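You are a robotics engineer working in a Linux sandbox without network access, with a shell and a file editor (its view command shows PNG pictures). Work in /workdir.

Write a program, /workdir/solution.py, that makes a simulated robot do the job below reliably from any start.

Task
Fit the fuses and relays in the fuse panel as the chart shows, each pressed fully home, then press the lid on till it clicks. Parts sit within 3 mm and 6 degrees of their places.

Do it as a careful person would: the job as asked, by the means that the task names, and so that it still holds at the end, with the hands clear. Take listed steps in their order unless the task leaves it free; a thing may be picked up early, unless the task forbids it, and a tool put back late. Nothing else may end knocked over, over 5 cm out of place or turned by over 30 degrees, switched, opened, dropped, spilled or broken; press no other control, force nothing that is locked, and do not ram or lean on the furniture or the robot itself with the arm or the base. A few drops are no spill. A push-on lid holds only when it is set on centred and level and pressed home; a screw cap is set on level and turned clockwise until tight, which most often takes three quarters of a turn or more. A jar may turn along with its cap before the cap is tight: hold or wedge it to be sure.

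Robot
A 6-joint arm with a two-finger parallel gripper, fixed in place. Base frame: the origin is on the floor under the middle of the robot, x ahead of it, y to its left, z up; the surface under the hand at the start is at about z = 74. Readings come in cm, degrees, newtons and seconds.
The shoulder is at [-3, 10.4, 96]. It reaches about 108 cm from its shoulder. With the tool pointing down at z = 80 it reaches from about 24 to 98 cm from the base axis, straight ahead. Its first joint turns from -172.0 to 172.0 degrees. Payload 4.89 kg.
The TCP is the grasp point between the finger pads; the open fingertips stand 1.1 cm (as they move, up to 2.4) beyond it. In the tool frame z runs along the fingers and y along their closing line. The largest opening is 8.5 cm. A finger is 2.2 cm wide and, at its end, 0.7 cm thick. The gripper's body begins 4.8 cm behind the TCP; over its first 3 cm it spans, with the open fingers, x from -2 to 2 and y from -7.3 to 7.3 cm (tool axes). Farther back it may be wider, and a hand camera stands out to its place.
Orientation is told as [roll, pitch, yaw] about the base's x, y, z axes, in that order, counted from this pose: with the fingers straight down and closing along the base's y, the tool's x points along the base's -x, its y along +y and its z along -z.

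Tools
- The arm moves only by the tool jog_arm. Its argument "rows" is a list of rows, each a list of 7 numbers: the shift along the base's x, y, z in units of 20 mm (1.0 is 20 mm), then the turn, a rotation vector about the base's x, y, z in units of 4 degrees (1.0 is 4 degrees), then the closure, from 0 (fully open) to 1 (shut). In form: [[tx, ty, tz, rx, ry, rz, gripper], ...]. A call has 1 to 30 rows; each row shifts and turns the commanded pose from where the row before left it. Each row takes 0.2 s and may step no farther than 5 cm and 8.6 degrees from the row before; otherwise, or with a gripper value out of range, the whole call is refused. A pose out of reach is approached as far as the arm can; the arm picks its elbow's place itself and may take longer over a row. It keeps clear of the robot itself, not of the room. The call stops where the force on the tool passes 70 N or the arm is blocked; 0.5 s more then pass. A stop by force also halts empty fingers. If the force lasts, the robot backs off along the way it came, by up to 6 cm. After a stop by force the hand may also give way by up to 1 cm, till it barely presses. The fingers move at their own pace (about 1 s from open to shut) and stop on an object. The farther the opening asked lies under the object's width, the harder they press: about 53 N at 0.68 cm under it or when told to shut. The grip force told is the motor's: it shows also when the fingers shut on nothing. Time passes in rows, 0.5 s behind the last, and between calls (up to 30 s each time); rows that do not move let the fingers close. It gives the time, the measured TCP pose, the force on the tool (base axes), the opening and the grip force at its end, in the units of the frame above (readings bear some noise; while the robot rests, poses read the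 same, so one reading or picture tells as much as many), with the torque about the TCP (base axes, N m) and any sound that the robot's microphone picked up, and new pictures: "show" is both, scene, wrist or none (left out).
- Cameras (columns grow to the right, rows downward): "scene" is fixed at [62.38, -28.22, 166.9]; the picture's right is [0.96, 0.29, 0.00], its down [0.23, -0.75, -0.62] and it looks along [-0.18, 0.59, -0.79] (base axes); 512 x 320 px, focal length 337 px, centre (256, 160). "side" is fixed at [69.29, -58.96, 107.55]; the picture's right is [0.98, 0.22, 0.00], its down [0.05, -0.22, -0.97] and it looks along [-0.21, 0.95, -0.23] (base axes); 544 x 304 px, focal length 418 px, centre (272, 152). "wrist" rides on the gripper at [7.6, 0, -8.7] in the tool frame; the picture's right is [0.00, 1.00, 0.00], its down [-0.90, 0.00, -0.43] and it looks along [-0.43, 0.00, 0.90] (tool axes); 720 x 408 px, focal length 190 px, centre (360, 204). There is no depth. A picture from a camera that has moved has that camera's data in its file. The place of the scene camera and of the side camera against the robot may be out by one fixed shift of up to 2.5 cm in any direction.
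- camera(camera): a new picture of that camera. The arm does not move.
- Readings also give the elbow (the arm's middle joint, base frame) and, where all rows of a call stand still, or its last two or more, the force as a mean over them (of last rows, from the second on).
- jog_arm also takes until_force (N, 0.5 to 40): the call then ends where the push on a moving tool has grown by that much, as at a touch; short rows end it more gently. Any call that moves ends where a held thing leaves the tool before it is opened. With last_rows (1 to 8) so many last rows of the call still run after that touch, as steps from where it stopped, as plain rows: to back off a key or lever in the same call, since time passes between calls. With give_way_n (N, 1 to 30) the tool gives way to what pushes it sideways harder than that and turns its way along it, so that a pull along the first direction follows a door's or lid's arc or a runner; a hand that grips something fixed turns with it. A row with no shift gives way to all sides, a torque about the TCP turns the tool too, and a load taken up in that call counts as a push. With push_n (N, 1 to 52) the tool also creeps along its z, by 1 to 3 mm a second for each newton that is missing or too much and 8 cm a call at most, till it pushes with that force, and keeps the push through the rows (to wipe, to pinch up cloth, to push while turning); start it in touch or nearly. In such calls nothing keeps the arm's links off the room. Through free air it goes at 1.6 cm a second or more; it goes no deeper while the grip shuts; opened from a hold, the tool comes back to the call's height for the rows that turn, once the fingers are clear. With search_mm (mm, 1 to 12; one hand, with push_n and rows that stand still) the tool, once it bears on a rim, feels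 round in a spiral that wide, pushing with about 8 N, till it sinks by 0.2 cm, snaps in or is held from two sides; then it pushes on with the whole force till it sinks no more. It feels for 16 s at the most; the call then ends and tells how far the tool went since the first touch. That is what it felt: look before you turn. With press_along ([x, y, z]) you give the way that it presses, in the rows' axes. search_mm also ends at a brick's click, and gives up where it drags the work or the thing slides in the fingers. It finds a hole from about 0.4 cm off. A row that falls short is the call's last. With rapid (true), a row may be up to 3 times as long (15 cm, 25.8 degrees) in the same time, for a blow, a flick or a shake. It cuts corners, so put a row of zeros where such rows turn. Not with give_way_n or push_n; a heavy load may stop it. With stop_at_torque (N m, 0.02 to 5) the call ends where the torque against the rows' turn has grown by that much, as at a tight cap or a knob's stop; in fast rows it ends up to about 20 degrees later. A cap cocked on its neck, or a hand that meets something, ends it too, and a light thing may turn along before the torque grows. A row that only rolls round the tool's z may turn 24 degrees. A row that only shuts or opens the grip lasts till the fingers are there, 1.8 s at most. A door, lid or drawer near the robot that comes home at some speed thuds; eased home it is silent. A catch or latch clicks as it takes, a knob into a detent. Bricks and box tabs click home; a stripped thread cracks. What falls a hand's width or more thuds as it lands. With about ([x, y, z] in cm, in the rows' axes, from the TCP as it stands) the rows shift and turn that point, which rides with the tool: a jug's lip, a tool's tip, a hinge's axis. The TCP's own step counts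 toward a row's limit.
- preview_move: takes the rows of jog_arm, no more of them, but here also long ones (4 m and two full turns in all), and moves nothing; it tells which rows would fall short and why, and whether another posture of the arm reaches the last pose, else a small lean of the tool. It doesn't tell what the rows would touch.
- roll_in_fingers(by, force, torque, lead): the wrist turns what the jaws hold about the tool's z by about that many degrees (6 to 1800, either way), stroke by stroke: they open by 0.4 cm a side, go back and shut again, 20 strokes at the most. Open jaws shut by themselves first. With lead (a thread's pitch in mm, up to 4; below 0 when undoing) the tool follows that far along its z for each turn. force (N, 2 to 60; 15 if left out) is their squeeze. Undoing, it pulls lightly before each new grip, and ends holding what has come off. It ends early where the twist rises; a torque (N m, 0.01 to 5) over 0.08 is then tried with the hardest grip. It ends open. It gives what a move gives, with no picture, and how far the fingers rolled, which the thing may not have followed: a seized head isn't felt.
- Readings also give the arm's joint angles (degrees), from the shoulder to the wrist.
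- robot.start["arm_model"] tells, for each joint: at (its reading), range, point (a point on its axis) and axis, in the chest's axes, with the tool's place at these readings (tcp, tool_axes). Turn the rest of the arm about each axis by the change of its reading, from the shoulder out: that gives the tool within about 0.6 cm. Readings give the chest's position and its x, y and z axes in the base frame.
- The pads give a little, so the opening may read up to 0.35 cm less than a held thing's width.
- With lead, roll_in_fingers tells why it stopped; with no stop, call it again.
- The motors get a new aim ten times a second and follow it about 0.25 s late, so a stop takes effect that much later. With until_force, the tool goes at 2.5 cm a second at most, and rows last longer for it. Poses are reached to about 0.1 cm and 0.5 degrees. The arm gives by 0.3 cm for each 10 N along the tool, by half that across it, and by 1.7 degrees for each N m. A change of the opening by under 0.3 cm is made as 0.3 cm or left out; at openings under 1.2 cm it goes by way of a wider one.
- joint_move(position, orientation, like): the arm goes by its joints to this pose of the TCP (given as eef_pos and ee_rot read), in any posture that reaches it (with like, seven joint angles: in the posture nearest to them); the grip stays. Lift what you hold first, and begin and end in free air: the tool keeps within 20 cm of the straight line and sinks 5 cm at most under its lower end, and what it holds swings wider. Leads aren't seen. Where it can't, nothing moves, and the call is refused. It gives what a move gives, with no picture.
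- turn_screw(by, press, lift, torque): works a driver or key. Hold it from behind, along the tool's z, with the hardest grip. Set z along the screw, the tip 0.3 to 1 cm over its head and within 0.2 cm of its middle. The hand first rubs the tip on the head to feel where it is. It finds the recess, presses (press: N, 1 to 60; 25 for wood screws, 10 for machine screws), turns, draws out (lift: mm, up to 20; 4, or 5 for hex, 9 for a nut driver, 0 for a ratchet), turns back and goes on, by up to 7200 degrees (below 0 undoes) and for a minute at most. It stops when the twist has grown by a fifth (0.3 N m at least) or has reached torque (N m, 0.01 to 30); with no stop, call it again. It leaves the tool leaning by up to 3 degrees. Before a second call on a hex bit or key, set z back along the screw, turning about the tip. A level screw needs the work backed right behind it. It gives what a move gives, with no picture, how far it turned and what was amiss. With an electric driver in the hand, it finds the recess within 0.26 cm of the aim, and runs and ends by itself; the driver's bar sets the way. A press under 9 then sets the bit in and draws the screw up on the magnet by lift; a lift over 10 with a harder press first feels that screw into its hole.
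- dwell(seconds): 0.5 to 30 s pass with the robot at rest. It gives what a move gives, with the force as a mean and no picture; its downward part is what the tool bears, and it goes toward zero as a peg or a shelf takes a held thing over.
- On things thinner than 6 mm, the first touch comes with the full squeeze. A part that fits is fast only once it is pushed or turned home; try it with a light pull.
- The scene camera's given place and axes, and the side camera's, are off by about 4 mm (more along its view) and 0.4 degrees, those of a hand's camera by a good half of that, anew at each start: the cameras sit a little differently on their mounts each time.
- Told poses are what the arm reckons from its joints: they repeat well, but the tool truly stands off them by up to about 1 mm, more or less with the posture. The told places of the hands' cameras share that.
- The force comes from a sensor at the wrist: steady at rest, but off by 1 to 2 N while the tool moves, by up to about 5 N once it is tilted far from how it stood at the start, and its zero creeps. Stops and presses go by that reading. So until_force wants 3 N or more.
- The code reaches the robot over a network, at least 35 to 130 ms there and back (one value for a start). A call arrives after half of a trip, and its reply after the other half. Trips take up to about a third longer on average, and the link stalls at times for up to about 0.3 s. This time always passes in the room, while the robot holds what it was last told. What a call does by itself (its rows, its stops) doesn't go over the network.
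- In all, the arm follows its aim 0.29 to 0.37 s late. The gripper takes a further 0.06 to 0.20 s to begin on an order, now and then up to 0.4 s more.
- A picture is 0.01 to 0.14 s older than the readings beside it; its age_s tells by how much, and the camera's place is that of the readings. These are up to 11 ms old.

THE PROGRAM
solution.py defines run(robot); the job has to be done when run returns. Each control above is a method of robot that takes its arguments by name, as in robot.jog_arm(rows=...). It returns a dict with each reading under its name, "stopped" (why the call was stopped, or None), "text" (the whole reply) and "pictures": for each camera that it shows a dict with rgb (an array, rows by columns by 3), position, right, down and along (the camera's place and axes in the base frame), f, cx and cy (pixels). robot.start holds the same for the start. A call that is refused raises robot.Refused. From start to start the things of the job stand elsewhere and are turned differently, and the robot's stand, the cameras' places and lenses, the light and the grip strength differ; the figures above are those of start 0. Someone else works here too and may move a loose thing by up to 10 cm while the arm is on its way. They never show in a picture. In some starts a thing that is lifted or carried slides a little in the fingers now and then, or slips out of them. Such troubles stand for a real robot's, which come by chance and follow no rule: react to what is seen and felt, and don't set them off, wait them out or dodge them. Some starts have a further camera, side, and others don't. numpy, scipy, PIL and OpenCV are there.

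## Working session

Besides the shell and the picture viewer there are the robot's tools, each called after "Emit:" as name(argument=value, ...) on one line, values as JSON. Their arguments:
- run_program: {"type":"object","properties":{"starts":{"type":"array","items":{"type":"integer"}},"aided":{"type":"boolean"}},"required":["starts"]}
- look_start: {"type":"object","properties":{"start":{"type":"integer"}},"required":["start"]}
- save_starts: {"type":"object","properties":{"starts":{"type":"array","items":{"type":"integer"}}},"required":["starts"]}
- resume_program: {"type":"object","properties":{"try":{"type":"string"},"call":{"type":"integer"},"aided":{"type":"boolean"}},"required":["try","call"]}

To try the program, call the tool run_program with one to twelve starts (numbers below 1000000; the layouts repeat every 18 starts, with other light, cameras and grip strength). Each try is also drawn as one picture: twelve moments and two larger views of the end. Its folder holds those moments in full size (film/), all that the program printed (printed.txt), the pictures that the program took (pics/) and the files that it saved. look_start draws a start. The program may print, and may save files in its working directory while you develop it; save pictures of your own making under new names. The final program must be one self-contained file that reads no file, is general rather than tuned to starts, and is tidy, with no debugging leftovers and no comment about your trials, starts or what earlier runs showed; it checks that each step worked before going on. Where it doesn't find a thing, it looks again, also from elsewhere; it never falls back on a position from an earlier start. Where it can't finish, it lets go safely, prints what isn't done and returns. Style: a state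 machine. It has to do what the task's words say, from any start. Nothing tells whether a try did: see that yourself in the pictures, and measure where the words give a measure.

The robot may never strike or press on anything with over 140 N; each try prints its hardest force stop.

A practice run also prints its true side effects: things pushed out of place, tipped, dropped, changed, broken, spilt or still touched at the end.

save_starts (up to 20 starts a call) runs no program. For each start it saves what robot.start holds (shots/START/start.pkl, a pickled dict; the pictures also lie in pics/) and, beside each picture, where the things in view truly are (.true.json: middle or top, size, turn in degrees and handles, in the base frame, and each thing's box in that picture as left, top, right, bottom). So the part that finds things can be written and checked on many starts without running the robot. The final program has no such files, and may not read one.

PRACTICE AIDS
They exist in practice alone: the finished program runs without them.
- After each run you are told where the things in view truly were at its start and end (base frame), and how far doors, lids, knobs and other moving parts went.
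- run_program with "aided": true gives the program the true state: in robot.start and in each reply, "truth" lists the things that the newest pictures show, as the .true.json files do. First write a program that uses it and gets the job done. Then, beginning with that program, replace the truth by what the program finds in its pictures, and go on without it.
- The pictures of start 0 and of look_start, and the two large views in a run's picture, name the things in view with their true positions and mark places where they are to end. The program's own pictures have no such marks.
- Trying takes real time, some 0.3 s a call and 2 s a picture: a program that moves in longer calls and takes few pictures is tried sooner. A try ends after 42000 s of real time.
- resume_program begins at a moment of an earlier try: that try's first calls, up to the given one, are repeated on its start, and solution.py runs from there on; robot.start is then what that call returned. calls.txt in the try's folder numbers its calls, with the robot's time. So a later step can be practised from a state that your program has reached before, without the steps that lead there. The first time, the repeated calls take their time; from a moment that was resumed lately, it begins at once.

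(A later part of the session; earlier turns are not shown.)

View /workdir/v/a.png

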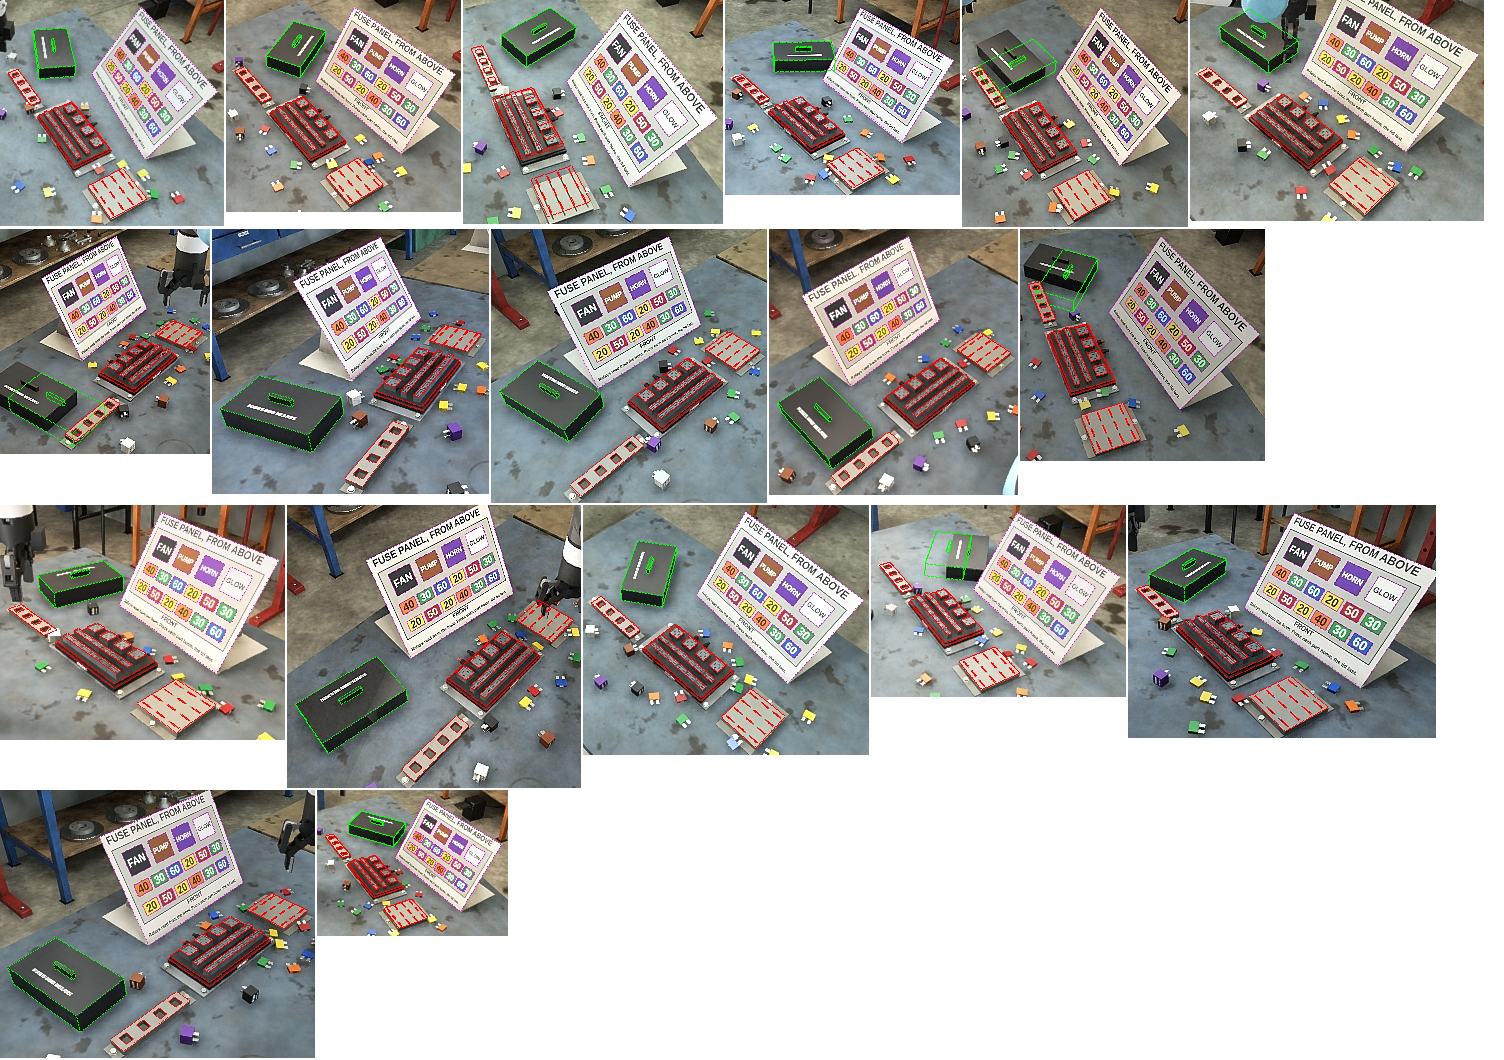

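```bash
cd /workdir; wc -l src/* dev/*.py; cat src/10_head.py src/20_geometry.py
```

```text
   14 src/10_head.py
  142 src/20_geometry.py
  132 src/30_models.py
  259 src/40_vision.py
   48 src/45_finding.py
   39 dev/base.py
   29 dev/ex1.py
   55 dev/ex2.py
   15 dev/ex3.py
   22 dev/g_chart.py
   29 dev/g_panel.py
   11 dev/g_parts.py
   34 dev/g_parts2.py
   35 dev/g_rest.py
  106 dev/geo.py
   36 dev/lib.py
   12 dev/t_find.py
   16 dev/t_hand.py
   27 dev/tri.py
    7 dev/up.py
 1068 total
"""Fit the fuses and relays in the fuse panel as the chart shows, then press the lid on.

Everything is found with the hand camera by fitting box models to its pictures. A lying part is
taken with a slanted hand and stood upright (a fuse in the rack, a relay on its pins), taken
again from above, lined up over its socket and pressed home. Lengths are in cm, angles in
degrees, forces in N; a pose is a 4x4 matrix.
"""
import itertools
from dataclasses import dataclass, field

import cv2
import numpy as np
from scipy.spatial.transform import Rotation


# ---------------------------------------------------------------------------------------------
# Geometry
# ---------------------------------------------------------------------------------------------

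X, Y, Z = np.eye(3)


def unit(v):
    v = np.asarray(v, float)
    return v / np.maximum(np.linalg.norm(v, axis=-1, keepdims=True), 1e-12)


def pose(axes=None, place=None):
    T = np.eye(4)
    if axes is not None:
        T[:3, :3] = axes
    if place is not None:
        T[:3, 3] = place
    return T


def shift(x=0.0, y=0.0, z=0.0):
    return pose(place=(x, y, z))


def turn(axis, degrees):
    return pose(cv2.Rodrigues(unit(axis) * np.radians(degrees))[0])


def screw(step):
    """The pose for a small step: three shifts, then a rotation vector."""
    return pose(cv2.Rodrigues(np.radians(np.asarray(step[3:], float)))[0], step[:3])


def inverse(T):
    return pose(T[:3, :3].T, -T[:3, :3].T @ T[:3, 3])


def apply(T, points):
    return np.asarray(points, float) @ T[:3, :3].T + T[:3, 3]


def rotation_between(A, B):
    """The rotation vector, in base axes, that turns pose A's axes into B's."""
    return Rotation.from_matrix(B[:3, :3] @ A[:3, :3].T).as_rotvec(degrees=True)


def gap_between(A, B):
    """How far two poses are apart: (distance, angle)."""
    return np.linalg.norm(A[:3, 3] - B[:3, 3]), np.linalg.norm(rotation_between(A, B))


def blend(A, B, share):
    spin = screw(np.r_[0, 0, 0, share * rotation_between(A, B)])
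    return pose(spin[:3, :3] @ A[:3, :3], A[:3, 3] + share * (B[:3, 3] - A[:3, 3]))


def bearing(v):
    return np.degrees(np.arctan2(v[1], v[0]))


def angle_between(a, b):
    return np.degrees(np.arccos(np.clip(unit(a) @ unit(b), -1, 1)))


def wrap(degrees):
    return (degrees + 180) % 360 - 180


SIGNS = np.array(list(itertools.product((-1, 1), repeat=3)), float)


class Boxes:
    """A set of oriented boxes, each with a margin that others have to keep from it."""

    def __init__(self, axes=(), middle=(), half=(), margin=0.0):
        self.axes = np.reshape(np.asarray(axes, float), (-1, 3, 3))
        self.middle = np.reshape(np.asarray(middle, float), (-1, 3))
        self.half = np.reshape(np.asarray(half, float), (-1, 3))
        self.margin = np.zeros(len(self.half)) + margin

    @staticmethod
    def of(*spans, margin=0.0):
        """Upright boxes from spans (x0, x1, y0, y1, z0, z1)."""
        spans = np.reshape(np.asarray(spans, float), (-1, 3, 2))
        return Boxes([np.eye(3)] * len(spans), spans.mean(2), np.ptp(spans, axis=2) / 2, margin)

    def __len__(self):
        return len(self.half)

    def __getitem__(self, which):
        return Boxes(self.axes[which], self.middle[which], self.half[which], self.margin[which])

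    def __add__(self, other):
        return Boxes(*(np.concatenate([getattr(self, name), getattr(other, name)])
                       for name in ("axes", "middle", "half", "margin")))

    def at(self, T, margin=0.0):
        return Boxes(T[:3, :3] @ self.axes, apply(T, self.middle), self.half, self.margin + margin)

    def corners(self):
        return self.middle[:, None] + np.einsum("kij,knj->kni", self.axes, SIGNS * self.half[:, None])

    def distance(self, points):
        """The distance from each point to the nearest box."""
        local = np.einsum("nkj,kji->nki", np.reshape(points, (-1, 1, 3)) - self.middle, self.axes)
        outside = np.linalg.norm(np.maximum(abs(local) - self.half, 0), axis=2)
        return outside.min(1, initial=np.inf)

    def hide(self, eye, points, reach=1.0):
        """Which of the sight lines from the eye to the points (or reach times as far) hit a box."""
        if not len(self) or not len(points):
            return np.zeros(len(points), bool)
        start = np.einsum("kj,kji->ki", eye - self.middle, self.axes)[:, None]
        ray = (points - eye) @ self.axes
        ray = np.where(abs(ray) < 1e-9, 1e-9, ray)
        half = np.maximum(self.half - 0.04, 0.005)[:, None]
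        near, far = (-half - start) / ray, (half - start) / ray
        enter, leave = np.minimum(near, far).max(2), np.maximum(near, far).min(2)
        return ((enter < leave) & (enter < reach) & (leave > 0)).any(0)

    def clearance(self, other, limit=2.0):
        """The least room between these boxes and the others, less their margins (at most limit)."""
        if not len(self) or not len(other):
            return limit
        offset = other.middle[None] - self.middle[:, None]
        margin = self.margin[:, None] + other.margin[None]
        local = np.einsum("abj,bji->abi", offset, other.axes)
        rough = np.linalg.norm(np.maximum(abs(local) - other.half, 0), axis=2)
        a, b = np.nonzero(rough - np.linalg.norm(self.half, axis=1)[:, None] - margin < limit)
        if not len(a):
            return limit
        mine, theirs = self.axes[a].transpose(0, 2, 1), other.axes[b].transpose(0, 2, 1)
        crossed = np.cross(mine[:, :, None], theirs[:, None]).reshape(-1, 9, 3)
        lines = unit(np.concatenate([mine, theirs, crossed, offset[a, b, None]], 1))
        room = (abs(lines @ offset[a, b, :, None])
                - abs(lines @ self.axes[a]) @ self.half[a, :, None]
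                - abs(lines @ other.axes[b]) @ other.half[b, :, None])[..., 0]
        room[np.linalg.norm(lines, axis=2) < 0.5] = -np.inf
        return min(limit, (room.max(1) - margin[a, b]).min())
```

```bash
cd /workdir; cat src/30_models.py
```

```text
# ---------------------------------------------------------------------------------------------
# Models of the things and of the hand
# ---------------------------------------------------------------------------------------------

def block(x, y, half_x, half_y, low, high):
    return x - half_x, x + half_x, y - half_y, y + half_y, low, high


def rim(x, y, half_x, half_y, z):
    """The four edges of a level rectangle."""
    ring = [(x + i * half_x, y + j * half_y, z) for i, j in ((-1, -1), (1, -1), (1, 1), (-1, 1))]
    return list(zip(ring, ring[1:] + ring[:1]))


def outline(x, y, half_x, half_y, low, high):
    """The twelve edges of a block."""
    bottom, top = rim(x, y, half_x, half_y, low), rim(x, y, half_x, half_y, high)
    return bottom + top + [(a[0], b[0]) for a, b in zip(bottom, top)]


class Shape:
    """A thing's solid boxes, and points along the edges that show in a picture."""

    def __init__(self, solids, edges, spacing):
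        self.solid = Boxes.of(*solids)
        points, ways = [], []
        for a, b in np.array(edges, float):
            length = np.linalg.norm(b - a) - 0.24
            count = int(np.ceil(length / spacing)) if length > 0.1 else 0
            for k in range(count):
                points.append(a + unit(b - a) * (0.12 + length * (k + 0.5) / count))
                ways.append(unit(b - a))
        self.points, self.ways = np.array(points), np.array(ways)


class PartShape(Shape):
    """A fuse or relay: z runs from the pins to the head, and is 0 where they leave the body."""

    def __init__(self, size, pins, pin_length):
        self.size, self.pin_length = np.array(size), pin_length
        self.middle = np.array([0, 0, size[2] / 2])
        bevel = 0.025
        edges = outline(0, 0, size[0] / 2 - bevel, size[1] / 2 - bevel, bevel, size[2] - bevel)
        for x, y, half_x, half_y in pins:
            across = np.array([half_x, 0, 0] if half_x > half_y else [0, half_y, 0])
            root, end = np.array([x, y, 0]), np.array([x, y, -pin_length])
            edges += [(root - across, end - across), (root + across, end + across),
                      (end - across, end + across)]
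        solids = [block(0, 0, size[0] / 2, size[1] / 2, 0, size[2])]
        super().__init__(solids + [block(*pin, -pin_length, 0) for pin in pins], edges, 0.2)
        self.on_pin = self.points[:, 2] < 0
        self.pin_faces = np.array([(x, y, -pin_length * share) for x, y, _, _ in pins
                                   for share in (0.35, 0.6, 0.85)])


FUSE = PartShape((2.92, 0.89, 2.16), [(-0.82, 0, 0.4, 0.04), (0.82, 0, 0.4, 0.04)], 1.27)
RELAY = PartShape((2.8, 2.8, 2.6), [(-0.84, 0, 0.04, 0.315), (0.84, 0, 0.04, 0.315),
                                    (0, -0.84, 0.04, 0.315), (0, 0.84, 0.315, 0.04)], 1.15)
COLOURS = {FUSE: ("red", "orange", "yellow", "green", "blue"),
           RELAY: ("black", "brown", "purple", "white")}

# The panel's frame: x to the right and y to the back as seen from its front, z 0 on the table.
SOCKET_TOP, SOCKET_FLOOR, DECK, LID_SEAT = 4.73, 4.27, 2.9, 2.05
SOCKETS = ([(FUSE, (i - 2.5) * 3.6, y) for y in (-4.6, -1.0) for i in range(6)]
           + [(RELAY, (i - 1.5) * 5.4, 3.6) for i in range(4)])
SOCKET_HALF = {FUSE: (1.75, 0.8), RELAY: (1.75, 1.75)}
PANEL = Shape(
    [block(0, 0, 14.5, 7.5, 0, 0.6), block(0, 0, 12.14, 7.16, 0.6, LID_SEAT),
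     block(0, 0, 11.7, 6.72, LID_SEAT, DECK)]
    + [block(0, y, 10.75, 0.8, DECK, SOCKET_TOP) for y in (-4.6, -1.0)]
    + [block(x, y, 1.75, 1.75, DECK, SOCKET_TOP) for shape, x, y in SOCKETS if shape is RELAY]
    + [block(x, y, 0.75, 0.75, 0.6, 1.4) for x in (-13.2, 13.2) for y in (-6.5, 6.5)]
    + [block(x, 8.6, 0.7, 1.5, 0.5, 2.0) for x in (-4, 0)],
    [edge for shape, x, y in SOCKETS if shape is RELAY for edge in rim(x, y, 1.75, 1.75, SOCKET_TOP)]
    + rim(0, -4.6, 10.75, 0.8, SOCKET_TOP) + rim(0, -1.0, 10.75, 0.8, SOCKET_TOP)
    + rim(0, 0, 11.7, 6.72, DECK) + rim(0, 0, 12.14, 7.16, LID_SEAT), 0.35)

RACK_TOP = 1.7
RACK_SLOTS = [(i * 4.22, j * 3.4) for j in (-1.5, -0.5, 0.5, 1.5) for i in (-1, 0, 1)]
FUSE_RACK = Shape(
    [block(0, 0, 5.96, 6.45, 0, RACK_TOP), block(0, 0, 5.98, 8.5, 0, 0.3)]
    + [block(0, y, 0.75, 0.75, 0.3, 1.1) for y in (-7.5, 7.5)],
    [edge for x, y in RACK_SLOTS for edge in rim(x, y, 1.35, 0.125, RACK_TOP)]
    + rim(0, 0, 5.96, 6.45, RACK_TOP), 0.35)
RELAY_RACK = Shape(
    [block(0, 0, 9.78, 2.2, 0, 1.6), block(0, 0, 11.8, 2.22, 0, 0.3)]
    + [block(x, 0, 0.75, 0.75, 0.3, 1.1) for x in (-10.8, 10.8)],
    [edge for i in range(4) for edge in rim((i - 1.5) * 4.8, 0, 1.02, 1.24, 1.6)]
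    + rim(0, 0, 9.78, 2.2, 1.6), 0.4)
RACKS_ON_PANEL = {FUSE_RACK: shift(25.0), RELAY_RACK: shift(-28.0, -4.5)}

LID_TOP, RIB_TOP = 5.35, 7.0
LID = Shape([block(0, 0, 12.1, 7.1, 0, LID_TOP), block(0, 0, 3.15, 0.5, LID_TOP, RIB_TOP)],
            outline(0, 0, 12.08, 7.09, 0, LID_TOP) + outline(0, 0, 3.13, 0.48, LID_TOP, RIB_TOP), 0.5)

# The chart's frame: x to the right and y up its face from the middle of its lower edge.
CHART_FACE = shift(z=0.42) @ turn(X, 60)
CHART_CELLS = ([((i - 2.5) * 6.04, y, 2.63, 1.7) for y in (8.57, 14.12) for i in range(6)]
               + [((i - 1.5) * 8.98, 21.19, 3.53, 3.22) for i in range(4)])
CHART = Shape([block(0, 15, 21, 15, -0.5, 0)],
              rim(0, 15.03, 21.03, 15.03, 0) + [e for cell in CHART_CELLS for e in rim(*cell, 0)], 1.0)
CHART_LEG = Boxes.of(block(0, 10.5, 21, 9, 0, 2), block(0, 14, 21, 5.5, 0, 14))

FULL_GAP = 8.5


def tip_length(gap):
    """How far the fingertips stand beyond the TCP: the linkage swings them forward as they shut."""
    return np.sqrt(5.749 ** 2 - (gap / 2 - 0.57) ** 2) - 3.36


def finger_boxes(gap):
    tip, side = tip_length(gap), gap / 2
    elbow = 5.9 + 1.45 * np.sqrt(gap / FULL_GAP)
    parts = [((-1.1, 1.1, side, side + 0.75, tip - 3.75, tip), 0.0),
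             ((-0.7, 0.7, side + 0.75, side + 1.45, tip - 3.9, tip - 0.6), 0.0),
             ((-1.45, 1.45, side + 0.1, side + 3.3, tip - 5.6, tip - 3.75), 0.2),
             ((-2.0, 2.0, side + 0.1, elbow, -9.6, tip - 5.6), 0.4)]
    boxes = Boxes.of(*(span for span, _ in parts), margin=[margin for _, margin in parts])
    return boxes + boxes.at(turn(Z, 180))


PALM = Boxes.of((-2.0, 2.0, -4.2, 4.2, -10, -4.8), (-3.75, 3.75, -3.75, 3.75, -20, -9.8),
                (-5.7, -3.3, -1.7, 1.7, -12.4, -8.2), margin=0.5)
CAMERA_HOUSING = Boxes.of((-1.3, 1.3, -1.5, 1.5, -2.6, 0.1), (-5.0, -1.3, -0.6, 0.6, -2.4, -1.2),
                          margin=0.6).at(shift(7.6, 0, -8.7) @ turn(Y, -25.4))


def hand_boxes(gap):
    return finger_boxes(gap) + PALM + CAMERA_HOUSING
```

```bash
cd /workdir; cat src/40_vision.py src/45_finding.py
```

```text
# ---------------------------------------------------------------------------------------------
# Fitting models to pictures
# ---------------------------------------------------------------------------------------------

class Lens:
    """What is known of the hand camera: its told place on the tool, its true offset, its colours."""

    def __init__(self, start):
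        model = start["arm_model"]
        tool = pose(np.transpose(model["tool_axes"]), start["eef_pos"])
        self.mount = inverse(tool) @ self.told_pose(start["pictures"]["wrist"])
        self.offset = np.eye(4)
        self.gains = np.ones(3, np.float32)

    @staticmethod
    def told_pose(picture):
        axes = np.transpose([picture[name] for name in ("right", "down", "along")])
        return pose(Rotation.from_matrix(axes).as_matrix(), picture["position"])


class View:
    """A picture from the hand camera."""

    def __init__(self, lens, picture, gap):
        self.lens, self.gap = lens, gap
        self.rgb = np.asarray(picture["rgb"], np.float32)
        self.f, self.centre = picture["f"], np.array([picture["cx"], picture["cy"]])
        self.size = np.array(self.rgb.shape[1::-1])
        self.told = lens.told_pose(picture)
        self.tool = self.told @ inverse(lens.mount)
        self.hand = (finger_boxes(gap) + PALM[:1]).at(self.tool)
        self.maps = {}

    @property
    def camera(self):
        return self.told @ self.lens.offset

    @property
    def eye(self):
        return self.camera[:3, 3]

    def project(self, points):
        local = apply(inverse(self.camera), points)
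        return local[..., :2] / np.maximum(local[..., 2:], 0.05) * self.f + self.centre

    def onto_level(self, pixels, z):
        """Where the sight lines through these pixels meet the level plane at z."""
        flat = (np.asarray(pixels, float) - self.centre) / self.f
        rays = np.concatenate([flat, np.ones_like(flat[..., :1])], -1) @ self.camera[:3, :3].T
        return self.eye + rays * (z - self.eye[2]) / np.minimum(rays[..., 2:], -1e-3)

    def shows(self, points, screens=Boxes(), border=4):
        """Which of the points are in the picture and not behind the hand or the screens."""
        points = np.reshape(points, (-1, 3))
        pixels = self.project(points)
        seen = ((pixels > border) & (pixels < self.size - border)).all(1)
        seen[seen] = ~(screens + self.hand).hide(self.eye, points[seen])
        return seen

    def sample(self, image, pixels):
        """The image's values at an array (rows by columns by 2) of pixel places."""
        pixels = np.asarray(pixels - 0.5, np.float32)
        return cv2.remap(image, pixels[..., 0], pixels[..., 1], cv2.INTER_CUBIC,
                         borderMode=cv2.BORDER_REPLICATE)

    def cover(self, boxes, grow=0):
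        """A mask of the pixels that the boxes take up."""
        mask = np.zeros(self.rgb.shape[:2], np.uint8)
        first, second = np.triu_indices(8, 1)
        for corners in apply(inverse(self.camera), boxes.corners()):
            a, b = corners[first], corners[second]
            cut = (a[:, 2] > 1) != (b[:, 2] > 1)
            crossings = a[cut] + (b[cut] - a[cut]) * (1 - a[cut, 2:]) / (b[cut, 2:] - a[cut, 2:])
            front = np.vstack([corners[corners[:, 2] > 1], crossings])
            if len(front):
                pixels = front[:, :2] / front[:, 2:] * self.f + self.centre - 0.5
                cv2.fillConvexPoly(mask, cv2.convexHull(np.round(pixels).astype(np.int32)), 1)
        return cv2.dilate(mask, np.ones((2 * grow + 1,) * 2, np.uint8)) > 0

    def likeness(self, name):
        """A map from 0 to 1 of how well each pixel fits this colour."""
        if name not in self.maps:
            self.maps[name] = colour_likeness(cv2.GaussianBlur(self.rgb, (0, 0), 0.6) * self.lens.gains, name)
        return self.maps[name]


def ramp(value, zero, one):
    return np.clip((value - zero) / (one - zero), 0, 1)


def colour_likeness(rgb, name):
    hue, saturation, value = cv2.split(cv2.cvtColor(np.asarray(rgb / 255, np.float32), cv2.COLOR_RGB2HSV))
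    if name == "light":
        return ramp(value, 0.25, 0.8)
    if name == "vivid":
        return ramp(saturation, 0.2, 0.45) * ramp(value, 0.1, 0.2)
    if name == "dark":
        return ramp(value, 0.55, 0.25) * ramp(saturation * value, 0.15, 0.08)
    if name == "paper":
        return ramp(value, 0.5, 0.75) * ramp(saturation, 0.3, 0.15)


class EdgeSamples:
    """The contrast across each visible edge point of a model, up to reach pixels either way."""
    STEP = 0.5

    def __init__(self, shape, T, view, screens, reach):
        points = apply(T, shape.points)
        seen = view.shows(points, screens + shape.solid.at(T))
        self.view, self.index, self.points = view, np.nonzero(seen)[0], points[seen]
        axes = view.camera[:3, :3]
        local = (self.points - view.eye) @ axes
        plane = np.cross(local, shape.ways[seen] @ T[:3, :3].T @ axes)
        size = np.maximum(np.linalg.norm(plane[:, :2], axis=1, keepdims=True), 1e-6)
        across = plane[:, :2] / size
        self.pull = (plane / size * view.f / local[:, 2:]) @ axes.T
        self.weight = np.linalg.norm(plane, axis=1) / np.linalg.norm(local, axis=1)
        self.offsets = np.arange(-reach, reach + 1e-6, self.STEP)
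        self.contrast = np.zeros((0, len(self.offsets)))
        if seen.any():
            steps = np.arange(-reach - self.STEP, reach + self.STEP + 1e-6, self.STEP)
            line = view.project(self.points)[:, None] + steps[:, None] * across[:, None]
            along = (across[:, ::-1] * (-1, 1))[:, None]
            profile = sum(view.sample(view.rgb, line + k * along) for k in (-1, 0, 1)) / 3
            self.contrast = np.linalg.norm(profile[:, 2:] - profile[:, :-2], axis=2)

    def slopes(self, frame):
        """How the edge points move across their edges for a small screw step in this frame."""
        moment = np.cross(self.points - frame[:3, 3], self.pull) * np.pi / 180
        return np.hstack([self.pull @ frame[:3, :3], moment @ frame[:3, :3]])

    def ridges(self):
        """The contrast on a scale up to 1, in which a strong edge is no broader than a weak one."""
        if not len(self.contrast):
            return self.contrast
        top = cv2.dilate(self.contrast, np.ones((1, 7), np.uint8)) + 1e-6
        return (self.contrast / top) ** 3 * ramp(top, 5, 25)

    def nearest(self):
        """For each point the offset of the likeliest edge, and how clear that edge is (0 to 1)."""
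        c = self.contrast
        peak = (c[:, 1:-1] >= c[:, :-2]) & (c[:, 1:-1] > c[:, 2:])
        merit = peak * c[:, 1:-1] * np.exp(-(self.offsets[1:-1] / self.offsets[-1]) ** 2 * 1.5)
        rows, best = np.arange(len(c)), merit.argmax(1) + 1
        before, top, after = c[rows, best - 1], c[rows, best], c[rows, best + 1]
        fine = 0.5 * (before - after) / np.minimum(before - 2 * top + after, -1e-6)
        found = merit.max(1, initial=0) > 0
        return self.offsets[best] + self.STEP * np.clip(fine, -1, 1), found * ramp(top, 5, 25)


@dataclass
class Fit:
    """A model's pose as fitted, and the share of each visible edge point that the pictures bear out."""
    pose: np.ndarray
    index: np.ndarray
    borne: np.ndarray
    weight: np.ndarray

    def support(self, which=None):
        weight = self.weight if which is None else self.weight * which[self.index]
        return float(weight @ self.borne / (weight.sum() + 3))


def fit_edges(shape, guess, views, spread, screens=Boxes(), axes=None, reaches=(6, 3)):
    """Move a model from a guessed pose onto the edges in the views.

    spread holds the guess's uncertainty along and about the given axes (the base's if left out).
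    For each of the reaches, poses are drawn and the best are kept; least squares then finish.
    """
    spread = np.array(spread, float)
    frame = pose(axes, apply(guess, shape.solid.middle[0]))
    relative = inverse(frame) @ guess
    step = np.zeros(6)
    dice = np.random.default_rng(0)

    def look(reach):
        T = frame @ screw(step) @ relative
        samples = [EdgeSamples(shape, T, view, screens, reach) for view in views]
        here = frame @ shift(*step[:3])
        return (T, samples, np.vstack([s.slopes(here) for s in samples]),
                np.concatenate([s.weight for s in samples]))

    for reach in reaches:
        _, samples, slopes, weight = look(reach)
        if len(weight) < 10:
            break
        table = np.pad(np.vstack([s.ridges() for s in samples]), ((0, 0), (1, 1))) * weight[:, None]
        stiffness = slopes.T @ slopes / len(slopes) / (0.35 * reach) ** 2 + np.diag(spread ** -2)
        scatter, best = np.linalg.cholesky(np.linalg.inv(stiffness)), np.zeros(6)
        for scale in (1.0, 0.6, 0.35, 0.2):
            tries = best + np.vstack([np.zeros(6), scale * dice.standard_normal((200, 6)) @ scatter.T])
            column = np.clip((tries @ slopes.T + reach) / EdgeSamples.STEP + 1.5, 0, table.shape[1] - 1)
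            merit = table[np.arange(len(table)), column.astype(int)].sum(1) / weight.sum()
            best = tries[np.argmax(merit - 0.01 * (((step + tries) / spread) ** 2).sum(1))]
        step += best
    for reach in (2.5, 2.0, 2.0):
        _, samples, slopes, weight = look(reach)
        offset, clear = np.hstack([s.nearest() for s in samples])
        step += robust_step(slopes, offset, weight * clear, step, spread)
    T, samples, _, weight = look(2.0)
    offset, clear = np.hstack([s.nearest() for s in samples])
    return Fit(T, np.concatenate([s.index for s in samples]), clear * np.exp(-offset ** 2), weight)


def robust_step(slopes, offset, weight, so_far, spread):
    """The step that best explains the edge offsets, given the way gone so far and its spread."""
    step = np.zeros(len(spread))
    for width in (1.2, 0.7, 0.5):
        trust = weight / (1 + ((offset - slopes @ step) / width) ** 2)
        step = np.linalg.solve(slopes.T @ (slopes * trust[:, None]) + np.diag(spread ** -2),
                               slopes.T @ (offset * trust) - so_far / spread ** 2)
    return step


def probe_scores(view, image, points, places):
    """The mean of an image under a set of points, for each place that the set is moved to."""
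    camera = view.camera
    local = ((points @ camera[:3, :3]).astype(np.float32)[None]
             + ((places - view.eye) @ camera[:3, :3]).astype(np.float32)[:, None])
    scale = view.f / np.maximum(local[..., 2], 0.05)
    column = np.clip(local[..., 0] * scale + (view.centre[0] + 1), 0, view.size[0] + 1).astype(np.int32)
    row = np.clip(local[..., 1] * scale + (view.centre[1] + 1), 0, view.size[1] + 1).astype(np.int32)
    return image[row, column].mean(1)


def coarse_search(views, probes, turns, places, keep=4, apart=3.0, screens=Boxes()):
    """The likeliest poses of a thing, from where its colours should and should not show.

    probes holds (colour, points in the thing's frame, weight); every turn is tried at every place.
    """
    scores = np.zeros((len(turns), len(places)))
    for view in views:
        hidden = view.cover(view.hand + screens)
        for colour, points, weight in probes:
            neutral = 0.3 if weight > 0 else 0.7
            image = np.pad(np.where(hidden, neutral, view.likeness(colour)), 1, constant_values=neutral)
            for k, T in enumerate(turns):
                scores[k] += weight * probe_scores(view, image, apply(T, points), places)
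    found = []
    for flat in np.argsort(-scores, axis=None)[:2000]:
        k, n = np.unravel_index(flat, scores.shape)
        T = shift(*places[n]) @ turns[k]
        if all(d > apart or a > 25 for d, a in (gap_between(T, other) for other in found)):
            found.append(T)
            if len(found) == keep:
                break
    return found


def grid(middle, reach, step):
    """Places on a level disc."""
    line = np.arange(-np.floor(reach / step), reach / step + 1e-6) * step
    return np.array([(x, y, 0) for x in line for y in line if np.hypot(x, y) <= reach + 1e-6]) + middle


def level_points(xs, ys, z):
    return np.array([(x, y, z) for x in xs for y in ys], float)


# ---------------------------------------------------------------------------------------------
# Finding the panel, the chart and the lid
# ---------------------------------------------------------------------------------------------

PANEL_PROBES = [
    ("light", np.array([(x, y, SOCKET_TOP) for _, x, y in SOCKETS]), 1.0),
    ("light", np.vstack([level_points((21, 25, 29), (-4, 0, 4), RACK_TOP),
                         level_points((-32.8, -28, -23.2), (-4.5,), 1.6)]), 0.5),
    ("light", np.vstack([level_points((-9, -5.4, -1.8, 1.8, 5.4, 9), (-2.8, 0.8, -6.6), 3.4),
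                         level_points((-5.4, 0, 5.4), (3.6,), 3.4)]), -1.5)]
CHART_PROBES = [
    ("vivid", apply(CHART_FACE, [(x + k * 2.0, y, 0) for x, y, _, _ in CHART_CELLS[:12] for k in (-1, 1)]), 1.0),
    ("paper", apply(CHART_FACE, np.vstack([level_points((-19.5, 19.5), (1.5, 8.5, 14, 21, 28), 0),
                                           level_points((-15, -9, 9, 15), (4.5, 11.3, 17), 0)])), 1.0)]
LID_PROBES = [
    ("dark", np.vstack([level_points((-11.2, -5.5, 0, 5.5, 11.2), (-6.2, 6.2), z) for z in (0.6, 4.7)]
                       + [level_points((-11.2, 11.2), (0,), z) for z in (0.6, 4.7)]), 1.0),
    ("dark", np.vstack([level_points((-10, -3, 3, 10), (-8.6, 8.6), z) for z in (0, LID_TOP)]
                       + [level_points((-13.6, 13.6), (-5, 0, 5), z) for z in (0, LID_TOP)]), -1.0)]


def yaws(first, last, step):
    return [turn(Z, yaw) for yaw in np.arange(first, last, step)]


def best_fit(shape, guesses, views, spread, screens=Boxes(), reaches=(10, 5, 3)):
    return max((fit_edges(shape, T, views, spread, screens, reaches=reaches) for T in guesses),
               key=Fit.support)


def find_panel(views, middle):
    guesses = coarse_search(views, PANEL_PROBES, yaws(0, 360, 6), grid(middle, 42, 1.2), keep=4, apart=2.0)
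    return best_fit(PANEL, guesses, views, (1.0, 1.0, 0.4, 0.05, 0.05, 4))


def find_chart(views, panel):
    heading = bearing(panel[:3, 0])
    guesses = coarse_search(views, CHART_PROBES, yaws(heading - 60, heading + 61, 4),
                            grid(apply(panel, (0, 25, 0)), 28, 1.0), keep=3, apart=2.0)
    return best_fit(CHART, [T @ CHART_FACE for T in guesses], views, (1.0, 1.0, 0.2, 0.3, 0.3, 3))


def find_lid(views, middle, reach, screens):
    guesses = coarse_search(views, LID_PROBES, yaws(0, 180, 6), grid(middle, reach, 1.2), keep=5,
                            screens=screens)
    return best_fit(LID, guesses, views, (1.2, 1.2, 0.15, 0.05, 0.05, 5), screens)
```

```bash
cd /workdir; cat dev/lib.py dev/t_find.py dev/base.py; ls runs runs/*; ls shots/0 shots/0/*
```

```text
import glob,pickle,json,time,sys,os
for _f in sorted(glob.glob('/workdir/src/*.py')): exec(compile(open(_f).read(),_f,'exec'))
np.set_printoptions(precision=2,suppress=True,linewidth=160)
def overlay(view,items,S=2,crop=None,pad=20):
    im=np.ascontiguousarray(view.rgb[...,::-1]).astype(np.uint8)
    pts=[]
    for shape,T,col in items:
        P=apply(T,shape.points); s=view.shows(P,shape.solid.at(T)); pts.append((view.project(P[s]),col))
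    o=np.zeros(2,int)
    if crop is not None:
        if crop is True:
            A=np.vstack([p for p,_ in pts])
            if not len(A): return np.zeros((10,10,3),np.uint8)
            lo,hi=A.min(0)-pad,A.max(0)+pad
        else: c=view.project(crop); lo,hi=c-pad,c+pad
        o=np.clip(lo,0,view.size-2).astype(int); e=np.maximum(np.clip(hi,0,view.size).astype(int),o+2); im=im[o[1]:e[1],o[0]:e[0]]
    im=cv2.resize(im,None,fx=S,fy=S,interpolation=cv2.INTER_CUBIC)
    for p,col in pts:
        for q in (p-o)*S: cv2.circle(im,(int(q[0]),int(q[1])),1 if S>=3 else 0,col,-1)
    return im
def label(im,t):
    im=np.ascontiguousarray(im); cv2.putText(im,t,(2,12),0,0.42,(0,0,0),3); cv2.putText(im,t,(2,12),0,0.42,(255,255,255),1); return im
def sheet(ims,name='/workdir/v/a.png',W=1500):
    rows=[];row=[];w=0
    for im in ims:
        im=im[:,:W]
        if w+im.shape[1]>W and row: rows.append(row);row=[];w=0
        row.append(im);w+=im.shape[1]+2
    rows.append(row)
    H=sum(max(i.shape[0] for i in r)+2 for r in rows); out=np.full((H,W+4,3),255,np.uint8);y=0
    for r in rows:
        x=0
        for i in r: out[y:y+i.shape[0],x:x+i.shape[1]]=i;x+=i.shape[1]+2
        y+=max(i.shape[0] for i in r)+2
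    cv2.imwrite(name,out)
def xyyaw(T): return np.r_[T[:3,3],bearing(T[:3,0])]
from lib import *
ims=[];res={}
for i in range(18):
    s=pickle.load(open(f'/workdir/shots/{i}/start.pkl','rb')); lens=Lens(s)
    v=View(lens,s['pictures']['scene'],8.5); v.hand=Boxes()
    t=time.time(); p=find_panel([v],(55,30,74)); t1=time.time(); c=find_chart([v],p.pose); t2=time.time()
    l=find_lid([v],apply(p.pose,(-30,15,0)),35,PANEL.solid.at(p.pose)+CHART.solid.at(c.pose)); t3=time.time()
    rel=lambda T:xyyaw(inverse(p.pose)@T)[[0,1,3]]
    print(i,xyyaw(p.pose),round(p.support(),2),'chart',rel(c.pose),round(c.support(),2),'lid',rel(l.pose),round(l.support(),2),'r=%.0f'%np.hypot(l.pose[0,3]-6,l.pose[1,3]),'%.1f %.1f %.1f'%(t1-t,t2-t1,t3-t2))
    ims.append(overlay(v,[(PANEL,p.pose,(0,0,255)),(CHART,c.pose,(255,0,255)),(LID,l.pose,(0,255,0)),(FUSE_RACK,p.pose@RACKS_ON_PANEL[FUSE_RACK],(0,0,255)),(RELAY_RACK,p.pose@RACKS_ON_PANEL[RELAY_RACK],(0,0,255))],1,True,8))
    res[i]=(p.pose,c.pose,l.pose)
sheet(ims); pickle.dump(res,open('/workdir/dev/rough.pkl','wb'))
import numpy as np, pickle
from scipy.spatial.transform import Rotation as Rot
R0 = np.diag([-1., 1., -1.])
def R_of(rpy): return Rot.from_euler('xyz', rpy, degrees=True).as_matrix() @ R0
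def rpy_of(R): return Rot.from_matrix(R @ R0.T).as_euler('xyz', degrees=True)
def rot(axis, deg): 
    a=np.asarray(axis,float); return Rot.from_rotvec(a/np.linalg.norm(a)*np.radians(deg)).as_matrix()
def cam_R(c): return np.array([c['right'],c['down'],c['along']],float).T
def project(c,P):
    q=(np.asarray(P,float)-c['position'])@cam_R(c)
    return q[...,:2]/q[...,2:]*c['f']+[c['cx'],c['cy']]
def to_plane(c,uv,z):
    uv=np.asarray(uv,float)
    d=np.concatenate([(uv-[c['cx'],c['cy']])/c['f'],np.ones(uv.shape[:-1]+(1,))],-1)@cam_R(c).T
    return c['position']+d*((z-c['position'][2])/d[...,2:])
class Arm:
    def __init__(s,robot):
        s.r=robot; s.last=robot.start; s.p=np.array(robot.start['eef_pos'],float); s.R=R_of(robot.start['ee_rot']); s.g=0.; s.log=[]
    def rows(s,p,R,g,step=4.,turn=8.):
        dp=np.asarray(p,float)-s.p; w=Rot.from_matrix(R@s.R.T).as_rotvec(degrees=True)
        n=int(max(1,np.ceil(np.linalg.norm(dp)/step),np.ceil(np.linalg.norm(w)/turn)))
        return [[*(dp/n/2),*(w/n/4),g]]*n
    def go(s,p=None,R=None,g=None,step=4.,turn=8.,hold=0,show=None,**kw):
        p=s.p if p is None else np.asarray(p,float); R=s.R if R is None else R; g=s.g if g is None else g
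        rows=s.rows(p,R,g,step,turn)+[[0,0,0,0,0,0,g]]*hold
        while rows:
            k=dict(kw)
            if len(rows)<=30 and show: k['show']=show
            o=s.r.jog_arm(rows=[[float(x) for x in r] for r in rows[:30]],**k); rows=rows[30:]
            if o['stopped']: break
        s.last=o; s.g=g
        if o['stopped']: s.p=np.array(o['eef_pos']); s.R=R_of(o['ee_rot']); print('STOP',o['text'])
        else: s.p=p; s.R=R
        s.log.append(o)
        return o
    def pic(s,name='wrist'):
        o=s.r.camera(camera=name); s.log.append(o); return o
    def save(s,name='log.pkl'):
        pickle.dump([s.r.start]+s.log,open(name,'wb'))
runs:
002_start7
003_start0
004_start0
005_start0

runs/002_start7:
pics

runs/003_start0:
calls.txt
film
film.png
log.pkl
pics
printed.txt
solution.py

runs/004_start0:
calls.txt
film
film.png
pics
printed.txt
solution.py

runs/005_start0:
calls.txt
film
film.png
log.pkl
pics
printed.txt
solution.py
shots/0/start.pkl

shots/0:
pics
start.pkl

shots/0/pics:
000_scene.json
000_scene.png
000_scene.true.json
000_side.json
000_side.png
000_side.true.json
000_wrist.json
000_wrist.png
000_wrist.true.json
```

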